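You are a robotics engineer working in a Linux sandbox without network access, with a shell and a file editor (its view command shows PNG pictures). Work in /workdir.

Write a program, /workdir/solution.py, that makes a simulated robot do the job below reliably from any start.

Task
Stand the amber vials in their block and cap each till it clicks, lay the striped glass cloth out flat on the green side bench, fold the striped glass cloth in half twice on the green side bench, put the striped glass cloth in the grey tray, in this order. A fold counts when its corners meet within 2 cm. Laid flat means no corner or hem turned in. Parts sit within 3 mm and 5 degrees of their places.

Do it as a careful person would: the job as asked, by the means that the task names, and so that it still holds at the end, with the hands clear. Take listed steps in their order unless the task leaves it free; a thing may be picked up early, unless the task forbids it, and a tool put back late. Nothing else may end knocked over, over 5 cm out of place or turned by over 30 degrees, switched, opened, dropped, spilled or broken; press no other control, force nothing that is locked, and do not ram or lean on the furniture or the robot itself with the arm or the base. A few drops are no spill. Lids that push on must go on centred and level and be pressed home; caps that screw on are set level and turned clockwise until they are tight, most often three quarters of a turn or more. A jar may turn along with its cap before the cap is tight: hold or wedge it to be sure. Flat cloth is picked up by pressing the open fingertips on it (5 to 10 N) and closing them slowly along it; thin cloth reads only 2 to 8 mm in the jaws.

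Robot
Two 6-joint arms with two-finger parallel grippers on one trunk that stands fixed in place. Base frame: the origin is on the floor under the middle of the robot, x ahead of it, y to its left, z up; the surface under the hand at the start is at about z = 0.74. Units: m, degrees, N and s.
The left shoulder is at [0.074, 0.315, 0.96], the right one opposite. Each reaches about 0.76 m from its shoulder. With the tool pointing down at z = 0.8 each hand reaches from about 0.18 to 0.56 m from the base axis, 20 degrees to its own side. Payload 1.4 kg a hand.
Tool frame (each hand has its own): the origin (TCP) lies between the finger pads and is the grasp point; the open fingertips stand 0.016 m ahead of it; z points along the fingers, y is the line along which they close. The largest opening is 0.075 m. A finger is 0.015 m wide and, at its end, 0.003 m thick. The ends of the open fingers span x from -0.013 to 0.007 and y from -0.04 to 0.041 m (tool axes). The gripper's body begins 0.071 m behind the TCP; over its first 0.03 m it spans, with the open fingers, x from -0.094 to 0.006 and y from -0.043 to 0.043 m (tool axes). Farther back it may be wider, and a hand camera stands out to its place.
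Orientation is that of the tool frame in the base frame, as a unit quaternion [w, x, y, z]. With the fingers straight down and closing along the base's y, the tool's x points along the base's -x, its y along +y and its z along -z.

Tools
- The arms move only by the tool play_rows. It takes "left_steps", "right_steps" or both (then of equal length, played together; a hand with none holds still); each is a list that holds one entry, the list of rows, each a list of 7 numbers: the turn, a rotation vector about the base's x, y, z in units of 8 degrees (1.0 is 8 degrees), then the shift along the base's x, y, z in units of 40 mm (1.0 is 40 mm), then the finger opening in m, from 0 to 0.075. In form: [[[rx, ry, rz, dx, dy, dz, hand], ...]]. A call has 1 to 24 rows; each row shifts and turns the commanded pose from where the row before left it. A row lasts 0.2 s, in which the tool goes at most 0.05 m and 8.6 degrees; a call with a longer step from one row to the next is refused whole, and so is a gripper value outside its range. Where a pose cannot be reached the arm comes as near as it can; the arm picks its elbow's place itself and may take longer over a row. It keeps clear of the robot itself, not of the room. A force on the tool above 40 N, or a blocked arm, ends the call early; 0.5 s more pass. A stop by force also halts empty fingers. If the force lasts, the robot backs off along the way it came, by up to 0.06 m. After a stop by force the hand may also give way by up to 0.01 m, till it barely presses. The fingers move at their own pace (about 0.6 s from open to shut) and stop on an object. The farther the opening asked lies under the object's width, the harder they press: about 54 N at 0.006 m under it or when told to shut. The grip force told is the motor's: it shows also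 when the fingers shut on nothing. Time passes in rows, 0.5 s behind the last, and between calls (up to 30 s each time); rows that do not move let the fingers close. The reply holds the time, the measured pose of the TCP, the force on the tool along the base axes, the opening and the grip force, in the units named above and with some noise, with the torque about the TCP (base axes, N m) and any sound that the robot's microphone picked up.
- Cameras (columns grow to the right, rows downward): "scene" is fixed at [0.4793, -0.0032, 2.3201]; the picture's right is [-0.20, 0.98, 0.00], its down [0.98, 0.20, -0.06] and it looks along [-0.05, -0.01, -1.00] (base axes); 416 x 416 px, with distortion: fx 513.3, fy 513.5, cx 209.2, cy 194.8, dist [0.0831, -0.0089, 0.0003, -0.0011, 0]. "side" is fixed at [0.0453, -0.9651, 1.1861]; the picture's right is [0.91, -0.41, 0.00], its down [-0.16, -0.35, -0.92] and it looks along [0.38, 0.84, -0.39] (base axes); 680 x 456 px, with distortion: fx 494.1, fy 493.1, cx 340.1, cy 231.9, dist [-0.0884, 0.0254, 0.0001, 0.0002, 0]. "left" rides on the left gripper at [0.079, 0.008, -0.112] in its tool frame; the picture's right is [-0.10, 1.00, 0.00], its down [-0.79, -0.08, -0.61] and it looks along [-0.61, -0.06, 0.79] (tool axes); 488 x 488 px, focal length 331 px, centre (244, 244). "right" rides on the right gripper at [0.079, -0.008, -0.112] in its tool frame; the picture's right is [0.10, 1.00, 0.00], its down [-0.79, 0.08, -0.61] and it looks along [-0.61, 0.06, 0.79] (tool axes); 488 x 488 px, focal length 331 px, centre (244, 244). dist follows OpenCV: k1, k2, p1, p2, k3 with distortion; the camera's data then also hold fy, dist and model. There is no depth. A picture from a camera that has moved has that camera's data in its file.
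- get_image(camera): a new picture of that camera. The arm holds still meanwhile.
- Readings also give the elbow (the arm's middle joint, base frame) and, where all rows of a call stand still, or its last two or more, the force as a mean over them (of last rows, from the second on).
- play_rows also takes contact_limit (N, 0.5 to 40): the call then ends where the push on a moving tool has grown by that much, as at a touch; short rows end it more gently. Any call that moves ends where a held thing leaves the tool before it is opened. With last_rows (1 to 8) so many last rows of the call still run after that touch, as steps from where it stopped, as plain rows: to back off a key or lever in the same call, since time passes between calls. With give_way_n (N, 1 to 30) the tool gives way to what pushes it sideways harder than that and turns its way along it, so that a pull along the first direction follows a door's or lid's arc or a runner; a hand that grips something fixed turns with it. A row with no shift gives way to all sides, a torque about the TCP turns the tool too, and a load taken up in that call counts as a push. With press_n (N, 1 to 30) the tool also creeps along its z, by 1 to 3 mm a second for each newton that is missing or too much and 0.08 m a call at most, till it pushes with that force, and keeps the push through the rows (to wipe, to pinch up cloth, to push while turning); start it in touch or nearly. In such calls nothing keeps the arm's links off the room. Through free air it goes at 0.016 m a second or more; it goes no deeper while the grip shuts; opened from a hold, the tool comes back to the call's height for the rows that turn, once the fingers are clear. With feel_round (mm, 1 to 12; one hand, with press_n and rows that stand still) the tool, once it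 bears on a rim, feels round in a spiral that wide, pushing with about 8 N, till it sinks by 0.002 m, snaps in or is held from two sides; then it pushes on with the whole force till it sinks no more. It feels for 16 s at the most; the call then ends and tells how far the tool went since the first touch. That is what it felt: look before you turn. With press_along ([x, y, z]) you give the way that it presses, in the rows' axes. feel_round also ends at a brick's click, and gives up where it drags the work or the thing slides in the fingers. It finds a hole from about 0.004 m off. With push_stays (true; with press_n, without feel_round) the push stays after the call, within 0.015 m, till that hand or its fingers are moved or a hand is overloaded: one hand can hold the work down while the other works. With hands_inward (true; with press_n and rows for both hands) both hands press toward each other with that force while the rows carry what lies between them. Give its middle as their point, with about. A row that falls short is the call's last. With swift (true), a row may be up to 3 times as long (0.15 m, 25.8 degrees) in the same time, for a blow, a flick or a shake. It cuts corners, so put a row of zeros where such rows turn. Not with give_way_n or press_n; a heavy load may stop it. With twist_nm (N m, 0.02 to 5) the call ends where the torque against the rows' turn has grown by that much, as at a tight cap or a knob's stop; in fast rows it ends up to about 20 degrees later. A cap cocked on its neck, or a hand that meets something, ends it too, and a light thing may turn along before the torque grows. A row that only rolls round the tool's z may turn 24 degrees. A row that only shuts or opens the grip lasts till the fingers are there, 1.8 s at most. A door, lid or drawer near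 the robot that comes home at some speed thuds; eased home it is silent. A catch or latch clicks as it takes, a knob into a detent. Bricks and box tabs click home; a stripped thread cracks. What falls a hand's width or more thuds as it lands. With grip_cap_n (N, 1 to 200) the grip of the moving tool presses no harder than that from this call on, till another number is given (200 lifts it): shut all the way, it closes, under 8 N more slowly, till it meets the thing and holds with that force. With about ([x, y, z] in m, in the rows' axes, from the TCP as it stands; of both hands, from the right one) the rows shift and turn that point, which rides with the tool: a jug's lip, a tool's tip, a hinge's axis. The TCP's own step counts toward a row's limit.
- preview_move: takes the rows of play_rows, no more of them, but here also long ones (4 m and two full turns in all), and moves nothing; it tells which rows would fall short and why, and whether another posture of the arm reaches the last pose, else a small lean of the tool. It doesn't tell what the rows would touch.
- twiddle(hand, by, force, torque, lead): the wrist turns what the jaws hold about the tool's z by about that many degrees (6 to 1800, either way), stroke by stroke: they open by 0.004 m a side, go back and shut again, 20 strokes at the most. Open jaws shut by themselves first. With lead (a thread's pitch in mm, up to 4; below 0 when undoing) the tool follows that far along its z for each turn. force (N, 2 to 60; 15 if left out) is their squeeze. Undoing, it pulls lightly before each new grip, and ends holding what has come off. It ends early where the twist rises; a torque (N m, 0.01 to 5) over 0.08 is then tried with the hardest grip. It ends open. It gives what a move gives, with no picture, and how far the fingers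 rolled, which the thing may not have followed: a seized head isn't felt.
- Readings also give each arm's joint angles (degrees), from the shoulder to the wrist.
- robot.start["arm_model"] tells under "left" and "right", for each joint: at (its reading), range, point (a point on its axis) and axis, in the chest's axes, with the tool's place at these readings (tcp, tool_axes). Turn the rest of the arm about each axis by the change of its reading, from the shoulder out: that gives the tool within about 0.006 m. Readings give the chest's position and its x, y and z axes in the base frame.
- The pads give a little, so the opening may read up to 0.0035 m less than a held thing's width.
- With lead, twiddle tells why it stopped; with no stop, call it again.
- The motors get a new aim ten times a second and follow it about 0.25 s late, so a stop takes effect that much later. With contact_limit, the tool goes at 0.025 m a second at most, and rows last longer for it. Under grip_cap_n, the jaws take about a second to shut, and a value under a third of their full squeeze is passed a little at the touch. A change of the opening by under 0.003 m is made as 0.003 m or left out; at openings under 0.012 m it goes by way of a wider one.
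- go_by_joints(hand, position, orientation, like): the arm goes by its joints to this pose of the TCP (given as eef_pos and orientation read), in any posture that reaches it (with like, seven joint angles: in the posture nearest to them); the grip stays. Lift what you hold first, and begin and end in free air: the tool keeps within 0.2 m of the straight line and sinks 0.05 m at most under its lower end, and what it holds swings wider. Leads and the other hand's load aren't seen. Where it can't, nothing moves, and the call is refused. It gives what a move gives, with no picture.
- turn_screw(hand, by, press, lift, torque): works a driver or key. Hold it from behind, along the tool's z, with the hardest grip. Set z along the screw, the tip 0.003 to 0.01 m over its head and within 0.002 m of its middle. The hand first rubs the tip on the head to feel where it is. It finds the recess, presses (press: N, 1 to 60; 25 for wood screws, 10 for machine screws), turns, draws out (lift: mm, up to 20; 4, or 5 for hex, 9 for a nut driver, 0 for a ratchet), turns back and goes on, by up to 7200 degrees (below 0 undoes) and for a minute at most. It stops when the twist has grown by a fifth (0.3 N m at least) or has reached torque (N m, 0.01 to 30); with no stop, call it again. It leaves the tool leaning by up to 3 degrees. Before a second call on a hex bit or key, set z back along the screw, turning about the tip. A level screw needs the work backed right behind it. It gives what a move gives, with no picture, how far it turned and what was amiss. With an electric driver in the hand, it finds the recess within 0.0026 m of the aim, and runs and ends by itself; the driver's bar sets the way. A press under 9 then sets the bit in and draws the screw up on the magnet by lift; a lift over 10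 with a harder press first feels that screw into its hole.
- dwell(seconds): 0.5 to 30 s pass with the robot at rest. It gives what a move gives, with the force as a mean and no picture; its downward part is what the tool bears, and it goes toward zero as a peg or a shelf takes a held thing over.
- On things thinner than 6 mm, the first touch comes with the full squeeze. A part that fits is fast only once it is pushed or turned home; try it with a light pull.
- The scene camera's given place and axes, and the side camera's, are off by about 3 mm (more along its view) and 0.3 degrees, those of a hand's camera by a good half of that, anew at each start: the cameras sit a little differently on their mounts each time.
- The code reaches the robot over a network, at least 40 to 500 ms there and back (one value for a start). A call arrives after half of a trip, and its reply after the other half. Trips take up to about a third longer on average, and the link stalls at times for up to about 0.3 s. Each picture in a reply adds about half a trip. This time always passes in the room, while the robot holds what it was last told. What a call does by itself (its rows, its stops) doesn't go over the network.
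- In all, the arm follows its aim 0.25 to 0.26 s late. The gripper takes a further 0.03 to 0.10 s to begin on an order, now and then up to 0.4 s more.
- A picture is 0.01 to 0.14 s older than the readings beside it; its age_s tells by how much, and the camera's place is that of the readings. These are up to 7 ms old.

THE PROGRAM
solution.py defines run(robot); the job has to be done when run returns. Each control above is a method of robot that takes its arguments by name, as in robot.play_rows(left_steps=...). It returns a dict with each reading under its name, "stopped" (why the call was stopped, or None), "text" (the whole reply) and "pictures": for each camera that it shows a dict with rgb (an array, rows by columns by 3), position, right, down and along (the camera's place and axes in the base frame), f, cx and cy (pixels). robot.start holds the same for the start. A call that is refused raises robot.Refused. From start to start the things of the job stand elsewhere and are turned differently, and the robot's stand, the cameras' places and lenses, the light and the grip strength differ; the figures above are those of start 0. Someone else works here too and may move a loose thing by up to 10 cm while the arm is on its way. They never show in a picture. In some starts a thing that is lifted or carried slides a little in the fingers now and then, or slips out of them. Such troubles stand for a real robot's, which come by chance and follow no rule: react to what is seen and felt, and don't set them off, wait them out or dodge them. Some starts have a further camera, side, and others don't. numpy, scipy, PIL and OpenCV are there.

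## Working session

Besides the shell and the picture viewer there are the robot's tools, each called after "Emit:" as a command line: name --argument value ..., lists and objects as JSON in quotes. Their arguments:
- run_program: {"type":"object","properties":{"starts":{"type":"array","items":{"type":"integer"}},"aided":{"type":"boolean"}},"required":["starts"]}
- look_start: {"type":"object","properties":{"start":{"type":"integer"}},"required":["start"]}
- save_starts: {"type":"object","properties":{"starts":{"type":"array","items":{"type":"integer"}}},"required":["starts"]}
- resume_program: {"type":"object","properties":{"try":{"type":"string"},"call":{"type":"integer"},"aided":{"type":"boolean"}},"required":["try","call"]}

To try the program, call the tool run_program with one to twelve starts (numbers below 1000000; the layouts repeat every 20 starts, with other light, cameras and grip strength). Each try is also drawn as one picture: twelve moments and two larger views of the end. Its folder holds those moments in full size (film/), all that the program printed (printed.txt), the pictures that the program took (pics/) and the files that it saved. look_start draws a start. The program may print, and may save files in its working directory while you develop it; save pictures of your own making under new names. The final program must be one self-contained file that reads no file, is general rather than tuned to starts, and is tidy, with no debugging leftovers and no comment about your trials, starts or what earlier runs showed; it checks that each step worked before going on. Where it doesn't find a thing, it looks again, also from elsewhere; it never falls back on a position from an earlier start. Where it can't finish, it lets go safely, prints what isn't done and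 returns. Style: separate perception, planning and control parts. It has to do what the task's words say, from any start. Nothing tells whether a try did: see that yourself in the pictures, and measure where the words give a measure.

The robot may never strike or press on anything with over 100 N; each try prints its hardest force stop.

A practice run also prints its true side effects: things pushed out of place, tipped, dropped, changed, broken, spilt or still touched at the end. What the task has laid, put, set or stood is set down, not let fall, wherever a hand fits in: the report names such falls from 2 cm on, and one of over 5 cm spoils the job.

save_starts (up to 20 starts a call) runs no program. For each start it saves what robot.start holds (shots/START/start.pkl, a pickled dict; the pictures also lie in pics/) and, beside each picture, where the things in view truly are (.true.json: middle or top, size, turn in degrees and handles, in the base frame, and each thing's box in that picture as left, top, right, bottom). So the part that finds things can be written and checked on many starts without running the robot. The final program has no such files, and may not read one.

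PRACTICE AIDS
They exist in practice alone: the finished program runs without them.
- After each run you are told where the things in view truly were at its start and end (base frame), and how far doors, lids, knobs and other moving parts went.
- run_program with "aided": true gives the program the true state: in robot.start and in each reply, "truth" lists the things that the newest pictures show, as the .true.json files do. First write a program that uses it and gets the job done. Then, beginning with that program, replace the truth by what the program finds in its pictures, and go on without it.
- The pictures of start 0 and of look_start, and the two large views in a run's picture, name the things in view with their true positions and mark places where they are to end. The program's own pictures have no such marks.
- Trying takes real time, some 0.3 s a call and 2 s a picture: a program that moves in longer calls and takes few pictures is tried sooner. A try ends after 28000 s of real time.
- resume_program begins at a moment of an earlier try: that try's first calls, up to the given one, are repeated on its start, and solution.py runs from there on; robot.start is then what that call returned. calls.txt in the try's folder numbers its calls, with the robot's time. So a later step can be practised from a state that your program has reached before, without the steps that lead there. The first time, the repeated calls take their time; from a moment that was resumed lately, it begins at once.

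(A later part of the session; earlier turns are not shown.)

```bash
cd /workdir; cat src/e_job.py
```

```text
# =====================================================================================================
# The job: getting to know the bench
# =====================================================================================================

CRUISE = BENCH_Z + 0.085


class Workplace:
    """The arms, and what is known of the bench."""

    def __init__(self, robot):
        self.arms = Arms(robot)
        self.models, self.survey, self.fixed_views = self.arms.model, None, []
        self.fixed_cameras = [name for name in ("scene", "side") if name in robot.start["pictures"]]

    def look(self, poses):
        poses = {hand: pose for hand, pose in poses.items() if pose is not None}
        if poses:
            self.arms.through([poses], speed=0.22)
        return [self.arms.picture(hand) for hand in poses]

    def lookouts(self, outward=45, heading=45):
        return {hand: lookout(self.models[hand], outward, heading) for hand in HANDS}

    def find_landmarks(self, survey):
        views = self.fixed_views = [self.arms.picture(name) for name in self.fixed_cameras]
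        for edge in map(find_bench_edge, views):
            if survey.bench.pose is None and edge is not None:
                survey.bench.put((edge, 0.0, 0.0))
        for mark, shape in ((survey.block, (BLOCK_SIZE, BLOCK_TOP, range(-30, 31, 10))),
                            (survey.tray, (TRAY_SIZE, TRAY_TOP - 0.01, range(-45, 46, 5)))):
            (score, pose), view = max(((find_box(view, *shape), view) for view in views), key=lambda match: match[0][0])
            if mark.pose is None and score > 0.6:
                mark.put(pose)
                mark.follow(view, (3, 2))
                mark.put(mark.pose)

    def take_survey(self):
        """Finds the landmarks, and the arms' errors from pictures of them. Tells whether all pictures agree."""
        survey = Survey(self.models)
        for outward, heading in ((45, 45), (0, 0), (-25, -35), (80, 80)):
            if outward < 80 or len(survey.landmarks()) < 3:
                survey.views += self.look(self.lookouts(outward, heading))
            if len(survey.landmarks()) < 3:
                self.find_landmarks(survey)
        if len(survey.landmarks()) < 3:
            return False
        block, tray, close = at_height(survey.block.pose, BLOCK_TOP), at_height(survey.tray.pose, TRAY_TOP), []
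        for turn, tilt, distance in ((0, -8, 0.26), (50, 5, 0.25), (0, 30, 0.28), (-50, 5, 0.25), (0, 5, 0.33)):
            close += self.look({"left": gaze(self.models["left"], block, distance, turn, tilt),
                                "right": gaze(self.models["right"], tray, distance + 0.13, -turn, tilt, 140)})
        survey.views += close
        for hand in HANDS:
            self.models[hand].errors[:] = ArmModel.USUAL
            survey.tips[hand] = find_fingertips(survey.views_of(hand))
            survey.align_wrist(hand)
        survey.adjust((18, 14, 10, 10, 6, 4, 3))
        survey.ends = find_bench_ends(survey.views + self.fixed_views, survey.bench.pose[0])
        self.survey, self.arms.goal = survey, {hand: self.arms.pose(hand) for hand in HANDS}
        shares = [(survey.block if view.model is self.models["left"] else survey.tray).agreement(view) for view in close]
        note("survey", np.round(shares, 2), survey.block.pose, survey.tray.pose, survey.bench.pose[0], survey.ends)
        return min(shares) > 0.3

    def calibrate(self):
        if not any(self.take_survey() for _ in range(3)) and self.survey is None:
            raise Trouble("the bench, the block or the tray was not found")
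        self.arms.through([{"right": self.lookouts()["right"]}])


# =====================================================================================================
# The job: vials and caps
# =====================================================================================================

HOLE_FLOOR, CAP_OVERLAP = BLOCK_TOP - 0.016, 0.010
HOLES = range(4)


class VialWork:
    """Stands the vials in the block and caps them."""

    def __init__(self, place):
        self.arms, self.survey, self.block = place.arms, place.survey, place.survey.block
        self.hand, self.model, self.parts = "left", place.models["left"], Parts(place.survey)
        self.filled, self.unclicked, self.held = {VIAL: set(), CAP: set()}, set(), None
        self.heap = heap_posts(self.survey.views + place.fixed_views, self.survey)
        for view in self.survey.views:
            self.parts.notice(view)

    def seat(self, kind, number):
        """Where the foot of a part is to end."""
        z = HOLE_FLOOR + (VIAL.height - CAP_OVERLAP if kind is CAP else 0.0)
        return self.block.placed(at_height(hole_centres()[number], z))

    def room(self, but=None):
        slab = self.block.placed([(x, y, 0) for x in np.linspace(-0.019, 0.019, 4) for y in np.linspace(-0.079, 0.079, 14)])
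        posts = [(x, y, 0.009, BLOCK_TOP) for x, y, _ in slab] + self.heap + self.parts.posts(but)
        posts += [(x, y, 0.008, TRAY_TOP) for x, y, _ in self.survey.tray.placed(rectangle(TRAY_SIZE, 0, 0.02, 0)[0])]
        posts += [(*self.seat(kind, number)[:2], kind.radius, self.seat(kind, number)[2] + kind.height)
                  for kind, numbers in self.filled.items() for number in numbers if number != but]
        return Room(posts, self.survey)

    def across(self):
        return float(np.degrees(self.block.pose[2]))

    def travel(self, p, R, jaws=None, grip=None):
        """Goes up, over and down to a pose, high enough for the hand and what it holds."""
        arms, hand = self.arms, self.hand
        (start, axes), cloud = arms.goal[hand], hand_cloud(self.model, OPEN)
        cloud = cloud if grip is None else np.vstack([cloud, grip.foot])
        height = CRUISE - min((cloud @ R[2]).min(), (cloud @ axes[2]).min())
        jaws = arms.jaws[hand] if jaws is None else jaws
        stations = [(at_height(start, height), axes)] if start[2] < height - 0.002 else []
        stations += [(at_height(p, max(p[2], height)), R, jaws)] + ([(p, R, jaws)] if p[2] < height else [])
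        if arms.through([{hand: station} for station in stations], speed=0.18):
            raise Trouble("the hand was stopped on its way")
        if grip is not None and arms.opening(hand) < 0.01:
            raise Trouble("the %s was lost" % grip.kind.name)

    def look_at(self, target, distance=0.33, turn=0.0, grip=None):
        pose = gaze(self.model, target, distance, turn, 10)
        if pose is not None:
            self.travel(*pose, OPEN if grip is None else None, grip)
        return self.arms.picture(self.hand)

    def hunt(self):
        """Looks round the block until all parts that are still wanted are known."""
        wanted = {kind: len(HOLES) - len(numbers) for kind, numbers in self.filled.items()}
        if all(len(self.parts.of(kind)) >= count for kind, count in wanted.items()):
            return
        scene, centre = self.arms.picture("scene"), at_height(self.block.pose, BENCH_Z)
        hints = [foot for kind in wanted for foot in self.parts.search(scene, kind)]
        places = [centre + (x, y, 0) for x, y in ((0.2, 0.15), (0.2, -0.15), (0, -0.3), (-0.1, -0.1), (-0.1, 0.12), (0.05, 0.28))]
        for number, target in enumerate(hints + places):
            if all(len(self.parts.of(kind)) >= count for kind, count in wanted.items()):
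                return
            if number >= len(hints) or all(norm(target - part.foot) > 0.025 for part in self.parts.items):
                self.parts.notice(self.look_at(target))

    def track_block(self, view):
        """Follows the block in a hand camera's picture. Tells whether it is still about where it was."""
        before, clear = (self.block.pose, self.block.rise), view.clear.copy()
        for number in self.filled[VIAL]:
            view.hide(VIAL.hull(self.seat(VIAL, number) + 0.004 * UP), 5)
        share, view.clear = self.block.follow(view, (8, 5, 3, 2), rise=0.001), clear
        note("  block", (self.block.pose - before[0]) * 1e3, "rise %.1f" % (self.block.rise * 1e3), "%.2f" % share)
        if share <= 0.55:
            self.block.pose, self.block.rise = before
        return share > 0.55

    def find_block(self, grip=None):
        """Looks for the block afresh."""
        before = self.block.pose
        for turn in (0, 45, -45):
            view = self.look_at(at_height(self.block.pose, BLOCK_TOP), 0.36, turn, grip)
            score, pose = find_box(view, BLOCK_SIZE, BLOCK_TOP, np.degrees(before[2]) + np.arange(-80, 91, 5))
            self.block.pose = pose if score > 0.5 else before
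            if self.track_block(view):
                return
        self.block.pose = before
        raise Trouble("the block was not found")

    def take(self, part, grip, heading):
        arms, hand, kind = self.arms, self.hand, part.kind
        note("take", kind.name, part.foot, "tilt %d heading %d" % (grip.tilt, heading))
        planned = part.foot
        self.travel(*grip.pose(part.foot + (CRUISE - BENCH_Z - grip.kind.height / 2) * UP, heading), OPEN)
        view = arms.picture(hand, border=4)
        if part not in self.parts.notice(view):
            self.parts.items = [other for other in self.parts.items if other is not part]
            dbg(view, [(kind, part.foot, UP)], 'gone')
            raise Trouble("the %s is not where it was" % kind.name)
        if norm(part.foot - planned) > 0.008:
            raise Trouble("the %s has moved" % kind.name)
        p, R = grip.pose(part.foot, heading)
        arms.move(hand, p + (0.04 if kind is VIAL else 0.025) * UP, R, grip.wide, speed=0.1)
        arms.settle(hand, within=0.002)
        stopped = arms.move(hand, p + 0.004 * UP, speed=0.05)
        view = arms.picture(hand, border=2)
        foot, _, share = kind.fit(view, at_height(part.foot, BENCH_Z), spread=(0.004, 0.004, 0.0007, 0.001), reaches=(10, 6, 3, 2))
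        note("  low", (part.foot - planned) * 1e3, (foot - part.foot) * 1e3, "%.2f" % share, truth_near(foot))
        if stopped or share < 0.4 or arms.pose(hand)[0][2] > p[2] + 0.011:
            dbg(view, [(kind, foot, UP)], 'low')
            raise Trouble("the fingers did not get round the %s" % kind.name)
        arms.move(hand, *grip.pose(foot, heading), speed=0.03)
        arms.settle(hand, within=0.0012)
        p, R = arms.pose(hand)
        arms.hold({hand: 2 * kind.radius - 0.008}, rows=2)
        arms.hold({hand: 0.0})
        self.parts.items.remove(part)
        if abs(arms.opening(hand) + 0.001 - 2 * kind.radius) > 0.003:
            raise Trouble("the fingers did not close on the %s" % kind.name)
        grip.foot, self.held = R.T @ (foot - p) * (1, 0, 1), grip

    def let_go(self, grip):
        self.arms.relax(self.hand)
        self.arms.hold({self.hand: grip.loose}, rows=2)
        self.held = None
        self.arms.shift(self.hand, (0.03 if grip.kind is VIAL else 0.02) * UP, speed=0.05)

    def set_aside(self, grip):
        """Stands the held part on a free spot of the bench."""
        spot = free_spot(self.model, grip, self.room())
        if spot is None:
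            raise Trouble("there is no room for the " + grip.kind.name)
        foot, heading = spot
        note("aside", foot, heading)
        self.travel(*grip.pose(foot + 0.02 * UP, heading), grip=grip)
        grip.see(self.arms.picture(self.hand, border=2))
        self.arms.move(self.hand, *grip.pose(foot + 0.006 * UP, heading), speed=0.04)
        self.arms.move(self.hand, *grip.pose(foot - 0.004 * UP, heading), speed=0.02)
        self.let_go(grip)
        self.parts.items.append(Part(grip.kind, foot, 0.3))

    def fetch(self, kind, number):
        """Picks up the nearest loose part for this hole. One that takes a steep hand is first brought nearer."""
        self.hunt()
        if not self.parts.of(kind):
            raise Trouble("no %s was found" % kind.name)
        part = min(self.parts.of(kind), key=lambda part: self.model.distance(part.foot))
        room, seat = self.room(part), self.seat(kind, number)
        cost, grip, heading = plan_pick(self.model, kind, part.foot, room, seat, self.across())
        easy = plan_pick(self.model, kind, seat, self.room(number), None, None)[1]
        if grip is None or easy is not None and grip.tilt > max(20, easy.tilt + 10):
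            cost, grip, heading = plan_pick(self.model, kind, part.foot, room, None, None)
            if grip is None:
                raise Trouble("a %s is out of reach" % kind.name)
            self.take(part, grip, heading)
            self.set_aside(grip)
            return None
        self.take(part, grip, heading)
        return grip

    def line_up(self, grip, number):
        """Brings the held part close over its seat. Gives the seat as it is seen from there, and the heading."""
        arms, hand, kind = self.arms, self.hand, grip.kind
        seat, heights = self.seat(kind, number), [0.06, 0.024] if kind is VIAL else [0.042, 0.026]
        for attempt in range(7):
            cost, heading = grip.best_heading(self.model, seat, grip.loose, self.room(number), self.across())
            if cost > 9:
                break
            pose = grip.pose(seat + heights[0] * UP, heading)
            if len(heights) > 1:
                self.travel(*pose, grip=grip)
            elif arms.move(hand, *pose, speed=0.06) or arms.settle(hand):
                raise Trouble("the hand was stopped over the block")
            view = arms.picture(hand, border=2)
            if not grip.see(view):
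                dbg(view, [(kind, *grip.placed(view.tool))], 'unseen')
                break
            found = self.track_block(view)
            dbg(view, [(kind, *grip.placed(view.tool))], 'up', self.block)
            if not found:
                self.find_block(grip)
                seat, heights = self.seat(kind, number), [0.06, heights[-1]]
                continue
            seat = self.seat(kind, number)
            if kind is CAP:
                foot, _, share = VIAL.fit(view, self.seat(VIAL, number), spread=(0.001, 0.001, 0.0005, 0.001), above=0.025)
                note("  mouth", (foot - self.seat(VIAL, number)) * 1e3, "%.2f" % share)
                seat = at_height(foot, seat[2])
            foot, axis = grip.placed(view.tool)
            note("  miss", (foot - seat) * 1e3)
            if len(heights) == 1 and norm((foot - seat)[:2]) < 0.0012 + 0.0003 * attempt and axis[2] > np.cos(0.03):
                return seat, heading
            heights = heights[-1:]
        raise Trouble("the %s could not be lined up" % kind.name)

    def height(self, grip, seat):
        return grip.placed(self.arms.pose(self.hand))[0][2] - seat[2]

    def lower(self, grip, number, entered):
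        """Lowers the held part till it is less than this high over its seat, feeling for the way in."""
        arms, hand = self.arms, self.hand
        for offset in (0.0, -0.0015, 0.0015):
            seat, heading = self.line_up(grip, number)
            seat = seat + offset * direction(heading)
            arms.move(hand, *grip.pose(seat + (entered - 0.004) * UP, heading), speed=0.02)
            note("  down %.1f" % (self.height(grip, seat) * 1e3))
            if self.height(grip, seat) < entered:
                arms.move(hand, *grip.pose(seat - 0.003 * UP, heading), speed=0.02)
            if self.height(grip, seat) > 0.005 and arms.opening(hand) > 0.01:
                arms.feel_down(hand, 6)
            note("  IN %.1f" % (self.height(grip, seat) * 1e3))
            if arms.opening(hand) < 0.01:
                raise Trouble("the %s was lost" % grip.kind.name)
            if self.height(grip, seat) < 0.005:
                return
            arms.relax(hand)
            arms.shift(hand, 0.015 * UP, speed=0.04)
        raise Trouble("the %s did not go in" % grip.kind.name)

    def press_till_click(self, most):
        """Presses down harder and harder. Tells whether the cap clicked."""
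        arms, hand = self.arms, self.hand
        z, force, clicked = arms.pose(hand)[0][2], 0.0, False
        while not clicked and force < most and arms.pose(hand)[0][2] > z - 0.008:
            stopped, force = arms.push({hand: -4.0 * UP}, rows=3), force + 4.0
            clicked = "snap" in arms.heard or "click" in arms.heard
            if stopped:
                return clicked
        note("  pressed", force, clicked, (arms.pose(hand)[0][2] - z) * 1e3, arms.force(hand))
        return clicked

    def thumb(self, number, heading, tilt):
        """Presses a cap home with the shut fingertips."""
        arms, hand, R = self.arms, self.hand, tool_axes(heading, tilt)
        p = self.seat(CAP, number) + CAP.height * UP - R @ vec(0.005 * np.sign(tilt), 0, 0.016)
        arms.hold({hand: 0.006}, rows=3)
        arms.move(hand, p + 0.008 * UP, R, speed=0.04)
        arms.settle(hand)
        arms.move(hand, p - 0.001 * UP, R, speed=0.02)
        clicked = self.press_till_click(32)
        arms.relax(hand)
        arms.shift(hand, 0.02 * UP, speed=0.05)
        return clicked

    def place(self, kind, number):
        grip = self.fetch(kind, number)
        if grip is None:
            return
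        self.lower(grip, number, 0.0125 if kind is VIAL else 0.0065)
        clicked = kind is VIAL or self.press_till_click(24)
        self.let_go(grip)
        self.filled[kind].add(number)
        if not clicked and not self.thumb(number, bearing(-self.arms.goal[self.hand][1][:, 0]), grip.tilt):
            self.unclicked.add(number)

    def recover(self):
        """After a step that did not work: stands what is held on the bench, and lifts the hand."""
        arms, hand = self.arms, self.hand
        if self.held is not None and arms.opening(hand) > 0.01:
            self.set_aside(self.held)
        self.held = None
        arms.hold({hand: max(arms.jaws[hand], 0.04)}, rows=2)
        p, R = arms.pose(hand)
        arms.move(hand, at_height(p, max(p[2], CRUISE + 0.02)), R, speed=0.08)

    def inspect(self, kind):
        """Checks in pictures that the holes have this part; those that have not count as empty again."""
        missing = set(self.filled[kind])
        for turn in (0, 35, -35):
            self.find_block()
            centre = at_height(self.block.pose, BLOCK_TOP)
            view = self.look_at(centre, 0.24, self.across() - self.model.radial(centre) + turn)
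            self.track_block(view)
            for number in sorted(missing):
                seat = self.seat(kind, number)
                foot, _, share = kind.fit(view, seat, spread=(0.001, 0.001, 0.002, 0.001), above=0.018 if kind is VIAL else -1.0)
                note("inspect", kind.name, number, (foot - seat) * 1e3, "%.2f" % share)
                if share > 0.5 and norm(foot - seat) < 0.0035:
                    missing.remove(number)
            if not missing:
                break
        self.filled[kind] -= missing

    def waiting(self, kind):
        return sorted((set(HOLES) if kind is VIAL else self.filled[VIAL]) - self.filled[kind])

    def run(self):
        for kind in (VIAL, CAP):
            for _ in range(18):
                if not self.waiting(kind):
                    break
                try:
                    self.place(kind, self.waiting(kind)[0])
                    if not self.waiting(kind):
                        self.inspect(kind)
                except Trouble as trouble:
                    note("TROUBLE", trouble, self.arms.opening(self.hand))
                    dbg(self.arms.picture(self.hand), [], 'trouble')
                    self.recover()
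```

```bash
cd /workdir; cat src/b_ucloth.py src/c_plan.py; cat dev/dry.py
```

```text
# =====================================================================================================
# Perception: the cloth
# =====================================================================================================

CLOTH_LENGTH, CLOTH_WIDTH, STRIPE_WIDTH = 0.474, 0.336, 0.009
VIAL_TOP = BLOCK_TOP + 0.04


def heap_posts(views, survey):
    """The crumpled cloth as posts: the largest patch where no picture shows the bare bench or a landmark."""
    near, y = survey.bench.pose[0], survey.block.pose[1]
    plan = Plan((near + 0.01, y - 0.7), (near + BENCH_DEPTH - 0.01, y + 0.1), 0.008)
    levels = np.array([greenness(view, plan.pixels(view, BENCH_Z + 0.004)) for view in views])
    mask = np.any(levels < 0.4, axis=0) & ~np.any(levels > 0.6, axis=0)
    mask &= ~survey.block.covers(plan.xy, BLOCK_SIZE, 0.015) & ~survey.tray.covers(plan.xy, TRAY_SIZE, 0.02)
    depth = ndimage.distance_transform_edt(largest(ndimage.binary_opening(mask, iterations=2))) * plan.cell
    return [(*plan.xy[i, j], 0.004, BENCH_Z + min(1.2 * depth[i, j], 0.07)) for i, j in np.argwhere(depth > 0)
            if depth[i, j] < 0.02 or i % 2 == j % 2 == 0]


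def shows_cloth(view, in_tray):
    """Per pixel, 1 on the cloth and 0 on the green bench and on dark things; the tray differs by its cool colour."""
    levels = [1 - view.green / view.bench_green, view.light - view.bench_light + 1.7]
    return np.clip(np.min(levels + [(view.red + view.amber + 0.05) / 0.1] * in_tray, axis=0), 0, 1)


def prism(points, top):
    return np.array([at_height(point, z) for point in points for z in (BENCH_Z, top)])


def hide_vials(view, block):
    for centre in block.placed(hole_centres()):
        view.hide(prism(circle(CAP.radius, 8)[0] + centre, VIAL_TOP), 2)


class ClothMap:
    """The cloth seen from above, pieced together from pictures. If strict, any one picture can rule a place out."""

    def __init__(self, views, survey, strict=False, in_tray=False):
        near, block, tray, self.survey = survey.bench.pose[0], survey.block, survey.tray, survey
        plan = self.plan = Plan((near + 0.002, tray.pose[1] - 0.25), (near + BENCH_DEPTH - 0.01, block.pose[1] + 0.3), 0.002)
        z, weights, layers = BENCH_Z + (0.008 if in_tray else 0.002), [], []
        for view in map(copy.copy, views):
            view.clear = view.clear.copy()
            hide_vials(view, block)
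            view.hide(prism(block.placed(rectangle(BLOCK_SIZE, 0, 1.0, 0)[0]), BLOCK_TOP), 2)
            if not in_tray:
                view.hide(prism(tray.placed(rectangle(TRAY_SIZE, 0, 1.0, 0.008)[0]), TRAY_TOP), 2)
            inside = cv2.distanceTransform(np.pad(view.clear, 1).astype(np.uint8), cv2.DIST_L2, 3)[1:-1, 1:-1]
            images = np.dstack([inside, shows_cloth(view, in_tray), view.red]).astype(np.float32)
            seen = cv2.remap(images, plan.pixels(view, z).astype(np.float32), None, cv2.INTER_LINEAR)
            height, spread = view.position[2] - z, np.sum((plan.xy - view.position[:2]) ** 2, axis=-1)
            weights.append(np.clip(seen[..., 0] / 15 - 0.07, 0, 1) ** 2 * height ** 6 / (height ** 2 + spread) ** 5)
            layers.append(np.moveaxis(seen[..., 1:], -1, 0))
        weights, layers = np.array(weights), np.array(layers)
        self.known = weights.max(axis=0) > 0
        self.cover, self.red = np.sum(weights[:, None] * layers, axis=0) / np.maximum(weights.sum(axis=0), 1e-12)
        if strict:
            self.cover = np.where(weights > 0, layers[:, 0], 1).min(axis=0) * self.known
        labels, count = ndimage.label(ndimage.binary_opening(self.cover > 0.5))
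        striped = np.bincount(labels[self.red > 0.25], minlength=count + 2)[1:]
        self.mask = ndimage.binary_fill_holes(labels == striped.argmax() + 1) & (striped.max() > 60)
        self.cells = np.pad(plan.xy[self.mask], ((0, 0), (0, 1)), constant_values=BENCH_Z)
        self.area = len(self.cells) * plan.cell ** 2 / (CLOTH_LENGTH * CLOTH_WIDTH)
        rims = cv2.findContours(self.mask.astype(np.uint8), cv2.RETR_EXTERNAL, cv2.CHAIN_APPROX_NONE)[0]
        self.outline = np.array([plan.point(index[::-1]) for rim in rims for index in rim[:, 0]]).reshape(-1, 3)

    def at(self, layer, points):
        return ndimage.map_coordinates(layer.astype(np.float32), self.plan.index(points).T, order=1)

    def found(self):
        return self.area > 0.03

    def unseen_rim(self):
        """The points of the outline beyond which the pictures show nothing."""
        rim, survey = self.outline, self.survey
        beside = survey.tray.covers(rim, TRAY_SIZE, 0.02) | survey.block.covers(rim, BLOCK_SIZE, 0.025)
        return rim[(self.at(ndimage.binary_dilation(~self.known, iterations=2), rim) > 0.5) & ~beside]

    def differs(self, other, point):
        """Whether the two maps disagree about the cloth round this point."""
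        both = self.known & other.known & (np.linalg.norm(self.plan.xy - point[:2], axis=-1) < 0.15)
        return ndimage.binary_erosion(both & ((self.cover > 0.5) != (other.cover > 0.5)), iterations=3).sum() > 25

    def inward(self, point, radius=0.05):
        """The direction from a point of the outline into the cloth."""
        return unit(self.cells[np.linalg.norm(self.cells - point, axis=1) < radius].mean(axis=0) - point)

    def tips(self):
        """The points of the outline that stick out, the farthest first."""
        hull = cv2.approxPolyDP(cv2.convexHull(self.outline[:, :2].astype(np.float32)), 0.008, True)[:, 0]
        return sorted((at_height(point, BENCH_Z) for point in hull), key=lambda tip: -norm(tip - self.cells.mean(axis=0)))

    def pairs(self):
        """Pairs (left, right) of tips that leave room for both hands, the farthest apart first."""
        tips = self.tips()
        return sorted(((a, b) for a in tips for b in tips if a[1] - b[1] > 0.29), key=lambda pair: -norm(pair[0] - pair[1]))

    def stripes(self):
        """The points that lie on stripes, and the stripes' bearings there."""
        slope = np.gradient(ndimage.gaussian_filter(np.clip(self.red, 0, 0.6), 1.0))
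        doubled = ndimage.gaussian_filter((slope[0] + 1j * slope[1]) ** 2, 2.5)
        on = self.mask & (self.red > 0.25)
        return self.cells[on[self.mask]], np.degrees(np.angle(-doubled[on])) / 2

    def extreme(self, point, way, radius=0.09):
        """The point of the outline round this one that lies farthest this way."""
        close = self.outline[np.linalg.norm(self.outline - point, axis=1) < radius]
        return close[np.argmax(close @ way)]

    def long_edges(self):
        """(merit, left corner, right corner, side) for each long edge that nothing lies over, as the stripes tell.

        The side is 1 where the cloth lies beyond the edge and -1 where it lies before it."""
        (points, bearings), edges = self.stripes(), []
        for (a, b), side in ((pair, side) for pair in self.pairs() for side in (1, -1)):
            left, right = (self.extreme(tip, way * (a - b) - side * np.cross(a - b, UP)) for tip, way in ((a, 1), (b, -1)))
            length, along = norm(left - right), unit(left - right)
            share, beyond = (points - right) @ along / length, side * (points - right) @ np.cross(along, UP)
            parallel, band = np.abs(wrap(2 * (bearings - bearing(along)))) < 50, (beyond > -0.015) & (beyond < 0.08)
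            one_stripe = STRIPE_WIDTH * 0.14 * length / self.plan.cell ** 2
            good, bad = (np.histogram(share[band & which], 6, (0.08, 0.92))[0] / one_stripe for which in (parallel, ~parallel))
            merit = np.mean(good > 0.45) - 0.5 * bad.mean() - 3 * abs(length - CLOTH_LENGTH)
            if merit > 0.55 and length < 0.505 and np.all(bad < np.maximum(0.35, 0.6 * good)) and np.mean(parallel & (beyond < -0.03)) < 0.1:
                edges.append((merit, left, right, side))
        return edges

    def span(self, point, way, reach=0.35):
        """How far back and how far on the line through a point of the cloth stays on it."""
        steps = np.arange(-reach, reach, 0.0005)
        cover = np.where(ndimage.binary_erosion(self.mask, iterations=2), 1, self.cover)
        return steps[np.nonzero(largest(self.at(cover, point + steps[:, None] * way) > 0.5) | (np.abs(steps) < 0.0004))[0][[0, -1]]]


class Quad:
    """The cloth's outline as four corners: near left, near right, far right and far left."""

    def __init__(self, seen):
        self.seen, rim = seen, seen.outline
        points, bearings = seen.stripes()
        turn = np.degrees(np.angle(np.exp(4j * np.radians(bearings)).sum())) / 4
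        self.ahead, self.left = direction(turn), direction(turn + 90)
        self.stripes_across = np.mean(np.abs(wrap(2 * (bearings - turn))) > 90) > 0.5
        numbers = [int(np.argmax(rim @ direction(turn + angle))) for angle in (135, 225, 315, 45)]
        self.corners = rim[numbers]
        self.centre = self.corners.mean(axis=0)
        self.sides = np.linalg.norm(np.roll(self.corners, -1, axis=0) - self.corners, axis=1)
        self.size = np.ptp(rim @ self.ahead), np.ptp(rim @ self.left)
        self.angles = np.array([self.angle(number) for number in numbers])
        chords = self.corners[:, :2].astype(np.float32)
        offsets = np.array([-cv2.pointPolygonTest(chords, (float(x), float(y)), True) for x, y, _ in rim])
        self.bulge, self.dent = offsets.max(), -offsets.min()

    def angle(self, number, radius=0.035):
        rim = np.roll(self.seen.outline, -number, axis=0)
        beyond = rim[np.linalg.norm(rim - rim[0], axis=1) > radius] - rim[0]
        return float(np.degrees(np.arccos(np.clip(unit(beyond[0]) @ unit(beyond[-1]), -1, 1)))) if len(beyond) else 180.0

    def midline(self):
        """Where the line that halves the cloth from left to right meets the near and the far edge."""
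        depths = np.linspace(*self.seen.span(self.centre, self.ahead), 18)[1:-1]
        spans = np.array([self.seen.span(self.centre + depth * self.ahead, self.left) for depth in depths])
        widths = spans[:, 1] - spans[:, 0]
        weights = np.exp(-(np.minimum(widths - np.percentile(widths, 75), 0) / 0.006) ** 2)
        system = np.vstack([np.column_stack([weights, weights * depths]), (0, 0.08)])
        offset, slope = np.linalg.lstsq(system, np.r_[weights * spans.mean(axis=1), 0], rcond=None)[0]
        centre, way = self.centre + offset * self.left, unit(self.ahead + slope * self.left)
        return centre + self.seen.span(centre, way)[:, None] * way

    def is_open(self):
        """Whether most of the cloth lies open, its long side from left to right."""
        return self.seen.area > 0.85 and self.stripes_across

    def is_flat(self):
        short = np.abs(self.sides - np.tile((CLOTH_LENGTH, CLOTH_WIDTH), 2)) / np.tile((0.025, 0.02), 2)
        return self.seen.area > 0.92 and short.max() < 1 and self.angles.max() < 108 and self.bulge < 0.015 and self.dent < 0.02

    def is_folded(self, times):
        """Whether the outline is that of the cloth folded in half so many times, with its corners together."""
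        depth, width = ((CLOTH_LENGTH / 2, CLOTH_WIDTH), (CLOTH_WIDTH / 2, CLOTH_LENGTH / 2))[times - 1]
        excess = self.sides - np.tile((width, depth), 2)
        return self.stripes_across == (times == 2) and -0.035 < excess.min() and excess.max() < 0.025 and self.bulge < 0.025


# =====================================================================================================
# Planning: paths, views and grips
# =====================================================================================================

def line(model, start, end, count):
    """Poses from start to end: straight where the arm can, else by way of its joints."""
    (p0, R0), (p1, R1) = start, end
    turn, parts = rotvec(R1 @ R0.T), np.arange(1, count + 1) / count
    poses = [(p0 + (p1 - p0) * s, rot(turn * s) @ R0) for s in parts]
    if min(model.margin(p, R) for p, R in poses) < min(model.margin(p0, R0), model.margin(p1, R1), 1.5) - 0.2:
        q0, q1 = model.joints(p0, R0), model.joints(p1, R1)
        poses = [model.pose(q0 + (q1 - q0) * s) for s in parts]
    return poses


def plan_rows(models, poses, jaws, stations, speed, turn_speed=38.0):
    """One (position, axes, opening) per row and hand, from the present poses through the stations."""
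    hands = [h for h in HANDS if any(h in station for station in stations)]
    tracks, jaws = {h: [] for h in hands}, dict(jaws)
    for station in stations:
        goals = {h: (np.asarray(station[h][0], float), station[h][1]) if h in station else poses[h] for h in hands}
        jaws.update({h: station[h][2] for h in station if len(station[h]) > 2})
        count = 1
        while True:
            lines = {h: line(models[h], poses[h], goals[h], count) for h in hands}
            excess = max(max(norm(b[0] - a[0]) / speed, np.degrees(norm(rotvec(b[1] @ a[1].T))) / turn_speed)
                         for h in hands for a, b in zip([poses[h]] + lines[h], lines[h])) / 0.2
            if excess <= 1.0 or count > 200:
                break
            count = max(count + 1, int(np.ceil(count * excess)))
        for h in hands:
            tracks[h] += [(p, R, jaws[h]) for p, R in lines[h]]
        poses = goals
    return tracks


def lookout(model, outward, heading):
    """A high pose near the arm's base, turned this many degrees to the arm's own side."""
    side = np.sign(model.base[1])
    return at_height(model.base, 1.0) + 0.22 * direction(side * outward), tool_axes(side * heading, 5)


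def gaze(model, target, distance, turn=0.0, tilt=0.0, row=120):
    """A pose from which the hand camera sees the target clear of the fingers, as near to the wishes as the arm gets."""
    sight = model.seat[1] @ unit([0, (row - 244) / 331, 1])
    options = [(abs(t - tilt) + 0.3 * abs(a - turn), t, a) for t in range(-20, 61, 4) for a in turn + np.arange(-90, 91, 15)]
    for _, t, a in sorted(options):
        R = tool_axes(model.radial(target) + a, t)
        p = target - R @ (distance * sight + model.seat[0])
        if p[2] > BENCH_Z + 0.10 and model.margin(p, R) > 3 and model.distance(p) > 0.17:
            return p, R
    return None


def hand_cloud(model, opening):
    """Points on the fingers, the gripper's body, the wrist and the camera, in the tool's axes."""
    corners = gripper_slabs(opening).reshape(-1, 2, 2, 2, 3)
    steps = [np.array([(1 - s, s) for s in np.linspace(0, 1, n)]) for n in (4, 5, 2)]
    points = np.einsum("ai,bj,ck,nijkx->nabcx", *steps, corners).reshape(-1, 3)
    wrist = [circle(0.036, 10)[0] + (0, 0, z) for z in (-0.1, -0.13, -0.16)]
    camera = model.seat[0] + np.array(np.meshgrid(*[(-0.013, 0.013)] * 3)).reshape(3, -1).T
    rod = np.linspace(model.seat[0], (0.02, 0, model.seat[0][2]), 5) + (0, 0, 0.008)
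    return np.vstack([points, *wrist, camera, rod])


class Room:
    """What a hand must keep clear of: posts (x, y, radius, top) on the bench, and the wall behind it."""

    def __init__(self, posts, survey):
        self.posts, self.wall = np.array(posts, float).reshape(-1, 4), survey.bench.pose[0] + BENCH_DEPTH
        self.on_bench = lambda spot: survey.ends[0] + 0.06 < spot[1] < survey.ends[1] - 0.06

    def clearance(self, points):
        beside = np.linalg.norm(points[:, None, :2] - self.posts[:, :2], axis=2) - self.posts[:, 2]
        return min(np.maximum(beside, 2 * (points[:, 2:] - self.posts[:, 3])).min(initial=1.0), self.wall - points[:, 0].max())


class Grip:
    """How an upright part is held: the tool's tilt, and the part's foot in the tool's axes."""

    def __init__(self, kind, tilt):
        sine, cosine = np.sin(np.radians(tilt)), np.cos(np.radians(tilt))
        point = vec(-0.002, 0, 0.007) if kind is VIAL else vec(0.0005, 0, 0.0105)
        height = 0.035 if kind is VIAL else 0.002 + 0.0055 * cosine + 0.0065 * abs(sine)
        self.kind, self.tilt, self.foot = kind, tilt, point + height * vec(sine, 0, cosine)
        self.wide, self.loose = 2 * kind.radius + 0.016, 2 * kind.radius + 0.007

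    def pose(self, foot, heading):
        R = tool_axes(heading, self.tilt)
        return foot - R @ self.foot, R

    def placed(self, tool):
        """Foot and axis of the part when the tool has this pose."""
        return tool[0] + tool[1] @ self.foot, tool[1] @ tool_axes(0, self.tilt)[2]

    def see(self, view):
        """Measures how the part sits in the fingers. Tells whether it was made out."""
        (p, R), (foot, axis), kind = view.tool, self.placed(view.tool), self.kind
        best = kind.fit(view, foot, axis, R, (0.0012, 0.0005, 0.0005, 0.006))
        if best[2] < 0.7:
            pivot = p + R @ vec(0, 0, 0.009)
            tries = [(pivot + turn @ (foot - pivot) + R @ shift, turn @ axis)
                     for turn in (rot(lean * R[:, 1]) for lean in (0, -0.2, 0.2, -0.4, 0.4))
                     for shift in ((0, 0, 0), (0, 0, 0.005), (0, 0, 0.01), (-0.005, 0, 0), (0.005, 0, 0))]
            slid = max((kind.fit(view, *start, R, (0.003, 0.0005, 0.003, 0.1)) for start in tries), key=lambda fit: fit[2])
            best = slid if slid[2] > best[2] + 0.25 else best
        note("  held", (R.T @ (best[0] - p) - self.foot) * 1e3, "lean %.1f" % np.degrees(np.cross(axis, best[1]) @ R[:, 1]), "%.2f" % best[2])
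        if best[2] > 0.45:
            axis = R.T @ best[1]
            self.foot, self.tilt = R.T @ (best[0] - p), float(np.degrees(np.arctan2(-axis[0], -axis[2])))
        view.hide(kind.hull(*self.placed(view.tool)), 3)
        return best[2] > 0.45

    def best_heading(self, model, foot, opening, room, across=None):
        """(cost, heading) of the best way to hold the hand at a part that stands here, if given across the block."""
        cloud, best = hand_cloud(model, opening), (np.inf, None)
        wish, most, space = (model.radial(foot), 130, 0.012) if across is None else (across, 40, 0.006)
        for turn in sorted(range(-most, most + 1, 10), key=abs):
            p, R = self.pose(foot, wish + turn)
            cost = 0.01 * abs(turn)
            margin = min(model.margin(p + z * UP, R) for z in (0.0, 0.085))
            if cost < best[0] and margin > 1.5:
                points = p + cloud @ R.T
                gap = min(room.clearance(points), points[cloud[:, 2] < -0.05, 2].min() - BENCH_Z - 0.004)
                best = min(best, (cost + max(6 - margin, 0) / 3 + (3 * max(1 - gap / space, 0)) ** 2, wish + turn))
        return best


def plan_pick(model, kind, source, room, target, across):
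    """(cost, grip, heading) for taking a part so that it can also be put on the target, if there is one."""
    best = (np.inf, None, None)
    for tilt in (5, 0, 10, 15, -5, 20, -10, 25, 30, -15, 35, -20, 40, 45, 50):
        grip, cost = Grip(kind, tilt), abs(tilt - 3) / 15
        if cost < best[0]:
            take, heading = grip.best_heading(model, source, grip.wide, room)
            if target is not None and cost + take < best[0]:
                cost += grip.best_heading(model, target, grip.loose, room, across)[0]
            if cost + take < best[0]:
                best = (cost + take, grip, heading)
    return best


def free_spot(model, grip, room):
    """(foot, heading) for setting a held part down within easy reach and apart from everything."""
    spots = [at_height(model.base, BENCH_Z) + r * direction(a) for r in np.arange(0.26, 0.5, 0.03) for a in range(-50, 51, 8)]
    spots = [(max(0.06 - room.clearance(spot[None] - UP), 0) * 100 + abs(model.distance(spot) - 0.36) * 10, tuple(spot))
             for spot in spots if spot[0] > room.wall - BENCH_DEPTH + 0.05 and room.on_bench(spot)]
    options = [(cost + best[0], spot, best[1]) for cost, spot in sorted(spots)[:12]
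               for best in [grip.best_heading(model, vec(*spot), grip.wide, room)] if best[1] is not None]
    return (vec(*min(options)[1]), min(options)[2]) if options else None
# kinematic dry run of the cloth primitives with a painted cloth
exec(open('/workdir/dev/rp.py').read())
import json,traceback
def truth(*a): pass
def show(*a): pass
def mark_places(*a): pass
exec(open('/workdir/dev/t_pair.py').read().split("M=W.models")[1].split('def tl')[0])
CAL=pickle.load(open('/workdir/runs/016_start4/cal.pkl','rb'))
class Bot:
    class Refused(Exception): pass
    def __init__(s):
        s.start=CAL['start']; s.r=dict(s.start); s.r['t']=0; s.M={h:ArmModel(s.start,h) for h in HANDS}; s.poly=None; s.W=None; s.bad=[]; s.taut=.55; globals()['M']=s.M; s.gap=(999,''); s.trunk=999; s.lean=0
    def play_rows(s,**k):
        r=s.r=dict(s.r,stopped=None,text=''); tr={}
        for h in HANDS:
            if h+'_steps' not in k: continue
            tr[h]=[]
            w,x,y,z=r[h+'_orientation']; Rm=Rotation.from_quat([x,y,z,w]).as_matrix(); p=np.array(r[h+'_eef_pos'])
            for row in k[h+'_steps'][0]:
                p=p+np.array(row[3:6])*.04; Rm=rot(np.radians(np.array(row[:3])*8))@Rm
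                tr[h].append((p,Rm))
                if s.M[h].solve(p,Rm)[1]<-.3: s.bad.append((h,np.round(p,2).tolist(),round(s.M[h].solve(p,Rm)[1],1)))
            x,y,z,w=Rotation.from_matrix(Rm).as_quat(); r[h+'_orientation']=[w,x,y,z]; r[h+'_eef_pos']=p; r[h+'_opening']=max(row[6],.004)
        n=len(next(iter(tr.values())))
        for i in list(range(0,n,2))+[n-1]:
            P={h:tr[h][i] if h in tr else (np.array(r[h+'_eef_pos']),Rotation.from_quat(np.roll(r[h+'_orientation'],-1)).as_matrix()) for h in HANDS}
            s.gap=min(s.gap,gap(P,max(r['left_opening'],r['right_opening'])))
            for p,Rm in P.values():
                b=p-.245*Rm[:,2]; s.trunk=min(s.trunk,int(1e3*np.hypot(b[0],max(abs(b[1])-.08,0)))); s.lean=max(s.lean,int(np.degrees(np.arccos(-Rm[2,2]))))
        r['t']+=.2*len(next(v for n,v in k.items() if 'steps' in n)[0])+.8
        return r
    def go_by_joints(s,**k): return s.r
    def get_image(s,camera):
        A=s.W.arms; m=A.model[camera]; p,Rm=A.read(camera); ax=Rm@m.seat[1]
        pic=dict(rgb=np.full((488,488,3),(110,150,118),np.uint8),position=p+Rm@m.seat[0],right=ax[:,0],down=ax[:,1],along=ax[:,2],f=331,cx=244,cy=244)
        v=HandView(pic,m,.075); (c,sx,sy)=s.poly
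        P=v.on_plane(np.stack(np.meshgrid(np.arange(488),np.arange(488)),-1),.742)-c; ins=(abs(P[...,0])<sx/2)&(abs(P[...,1])<sy/2)
        pic['rgb'][ins]=(200,190,180); pic['rgb'][ins&((P[...,0]+sx/2)%.056<.009)]=(160,50,45)
        return dict(s.r,pictures={camera:pic})
def setup(k):
    T=json.load(open(glob.glob('/workdir/shots/%d/**/*scene*.true.json'%k,recursive=True)[0])); T=T if isinstance(T,list) else T.get('things',T)
    g=lambda n:[t for t in T if n in t['name']][-1]; c=lambda t:np.array(t.get('centre',t.get('top')))
    B=Bot(); W=B.W=Workplace(B); S=W.survey=Survey(W.models); b,t=g('block'),g('tray')
    turn=lambda t:np.radians(([v for n,v in t.items() if 'turn' in n or 'yaw' in n][0]+90+90)%180-90)
    S.bench.put((c(b)[0]-.2,0,0)); S.block.put((*c(b)[:2],turn(b))); S.tray.put((*c(t)[:2],turn(t))); S.ends=(c(b)[1]-1.08,1)
    Mover.find=lambda s:None
    return B,W,ClothWork(W)
def attempt(B,name,f):
    B.bad=[]; t=B.r['t']; B.gap=(999,''); B.trunk=999; B.lean=0
    try: f(); res=''
    except Trouble as e: res='TROUBLE %s'%e
    except Exception: res=traceback.format_exc()[-600:]
    return '%s %ds g%d%s t%d l%d %s%s'%(name,B.r['t']-t,*B.gap,B.trunk,B.lean,res,B.bad[:1] or '')
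if __name__=='__main__':
  for k in [int(a) for a in sys.argv[1:]]:
    B,W,C=setup(k); out=[]
    def lookq(c,sx,sy): B.poly=(c,sx,sy); return Quad(C.look())
    ap=C.tips.apart; C.tips.apart=lambda:min(ap(),B.taut)
    def edge(side,taut=.43):
        q=lookq(C.spot(.168),.336,.474); B.taut=taut; C.spread_by(q.seen,*q.corners[[0,1] if side>0 else [3,2]],side,taut<.5); B.taut=9
    out.append(attempt(B,'room',C.make_room))
    held=[None]
    for _ in range(2): out.append(attempt(B,'hang',lambda:held.append(C.hang(lookq(C.spot(.15),.18,.4).seen,held[-1]))))
    for n in (1,-1): out.append(attempt(B,'diag',lambda:edge(n,.55)))
    for n in (1,-1): out.append(attempt(B,'edge',lambda:edge(n)))
    out.append(attempt(B,'f1',lambda:C.fold(lookq(C.spot(.168),.336,.474),1)))
    mid=lambda:at_height((C.tips.place('left')+C.tips.place('right'))/2,.74)*(0,1,1)+(max(C.near+.04,.36)-.025,0,0)
    out.append(attempt(B,'f2',lambda:C.fold(lookq(mid()+(.118,0,0),.237,.336),2)))
    out.append(attempt(B,'stow',lambda:C.stow(lookq(mid()+(.084,0,0),.168,.237))))
    out.append(attempt(B,'back',lambda:(C.tray.put_back(),C.block.put_back())))
    print(k,'mid %.2f'%C.middle,'|'.join(out),flush=True)
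```

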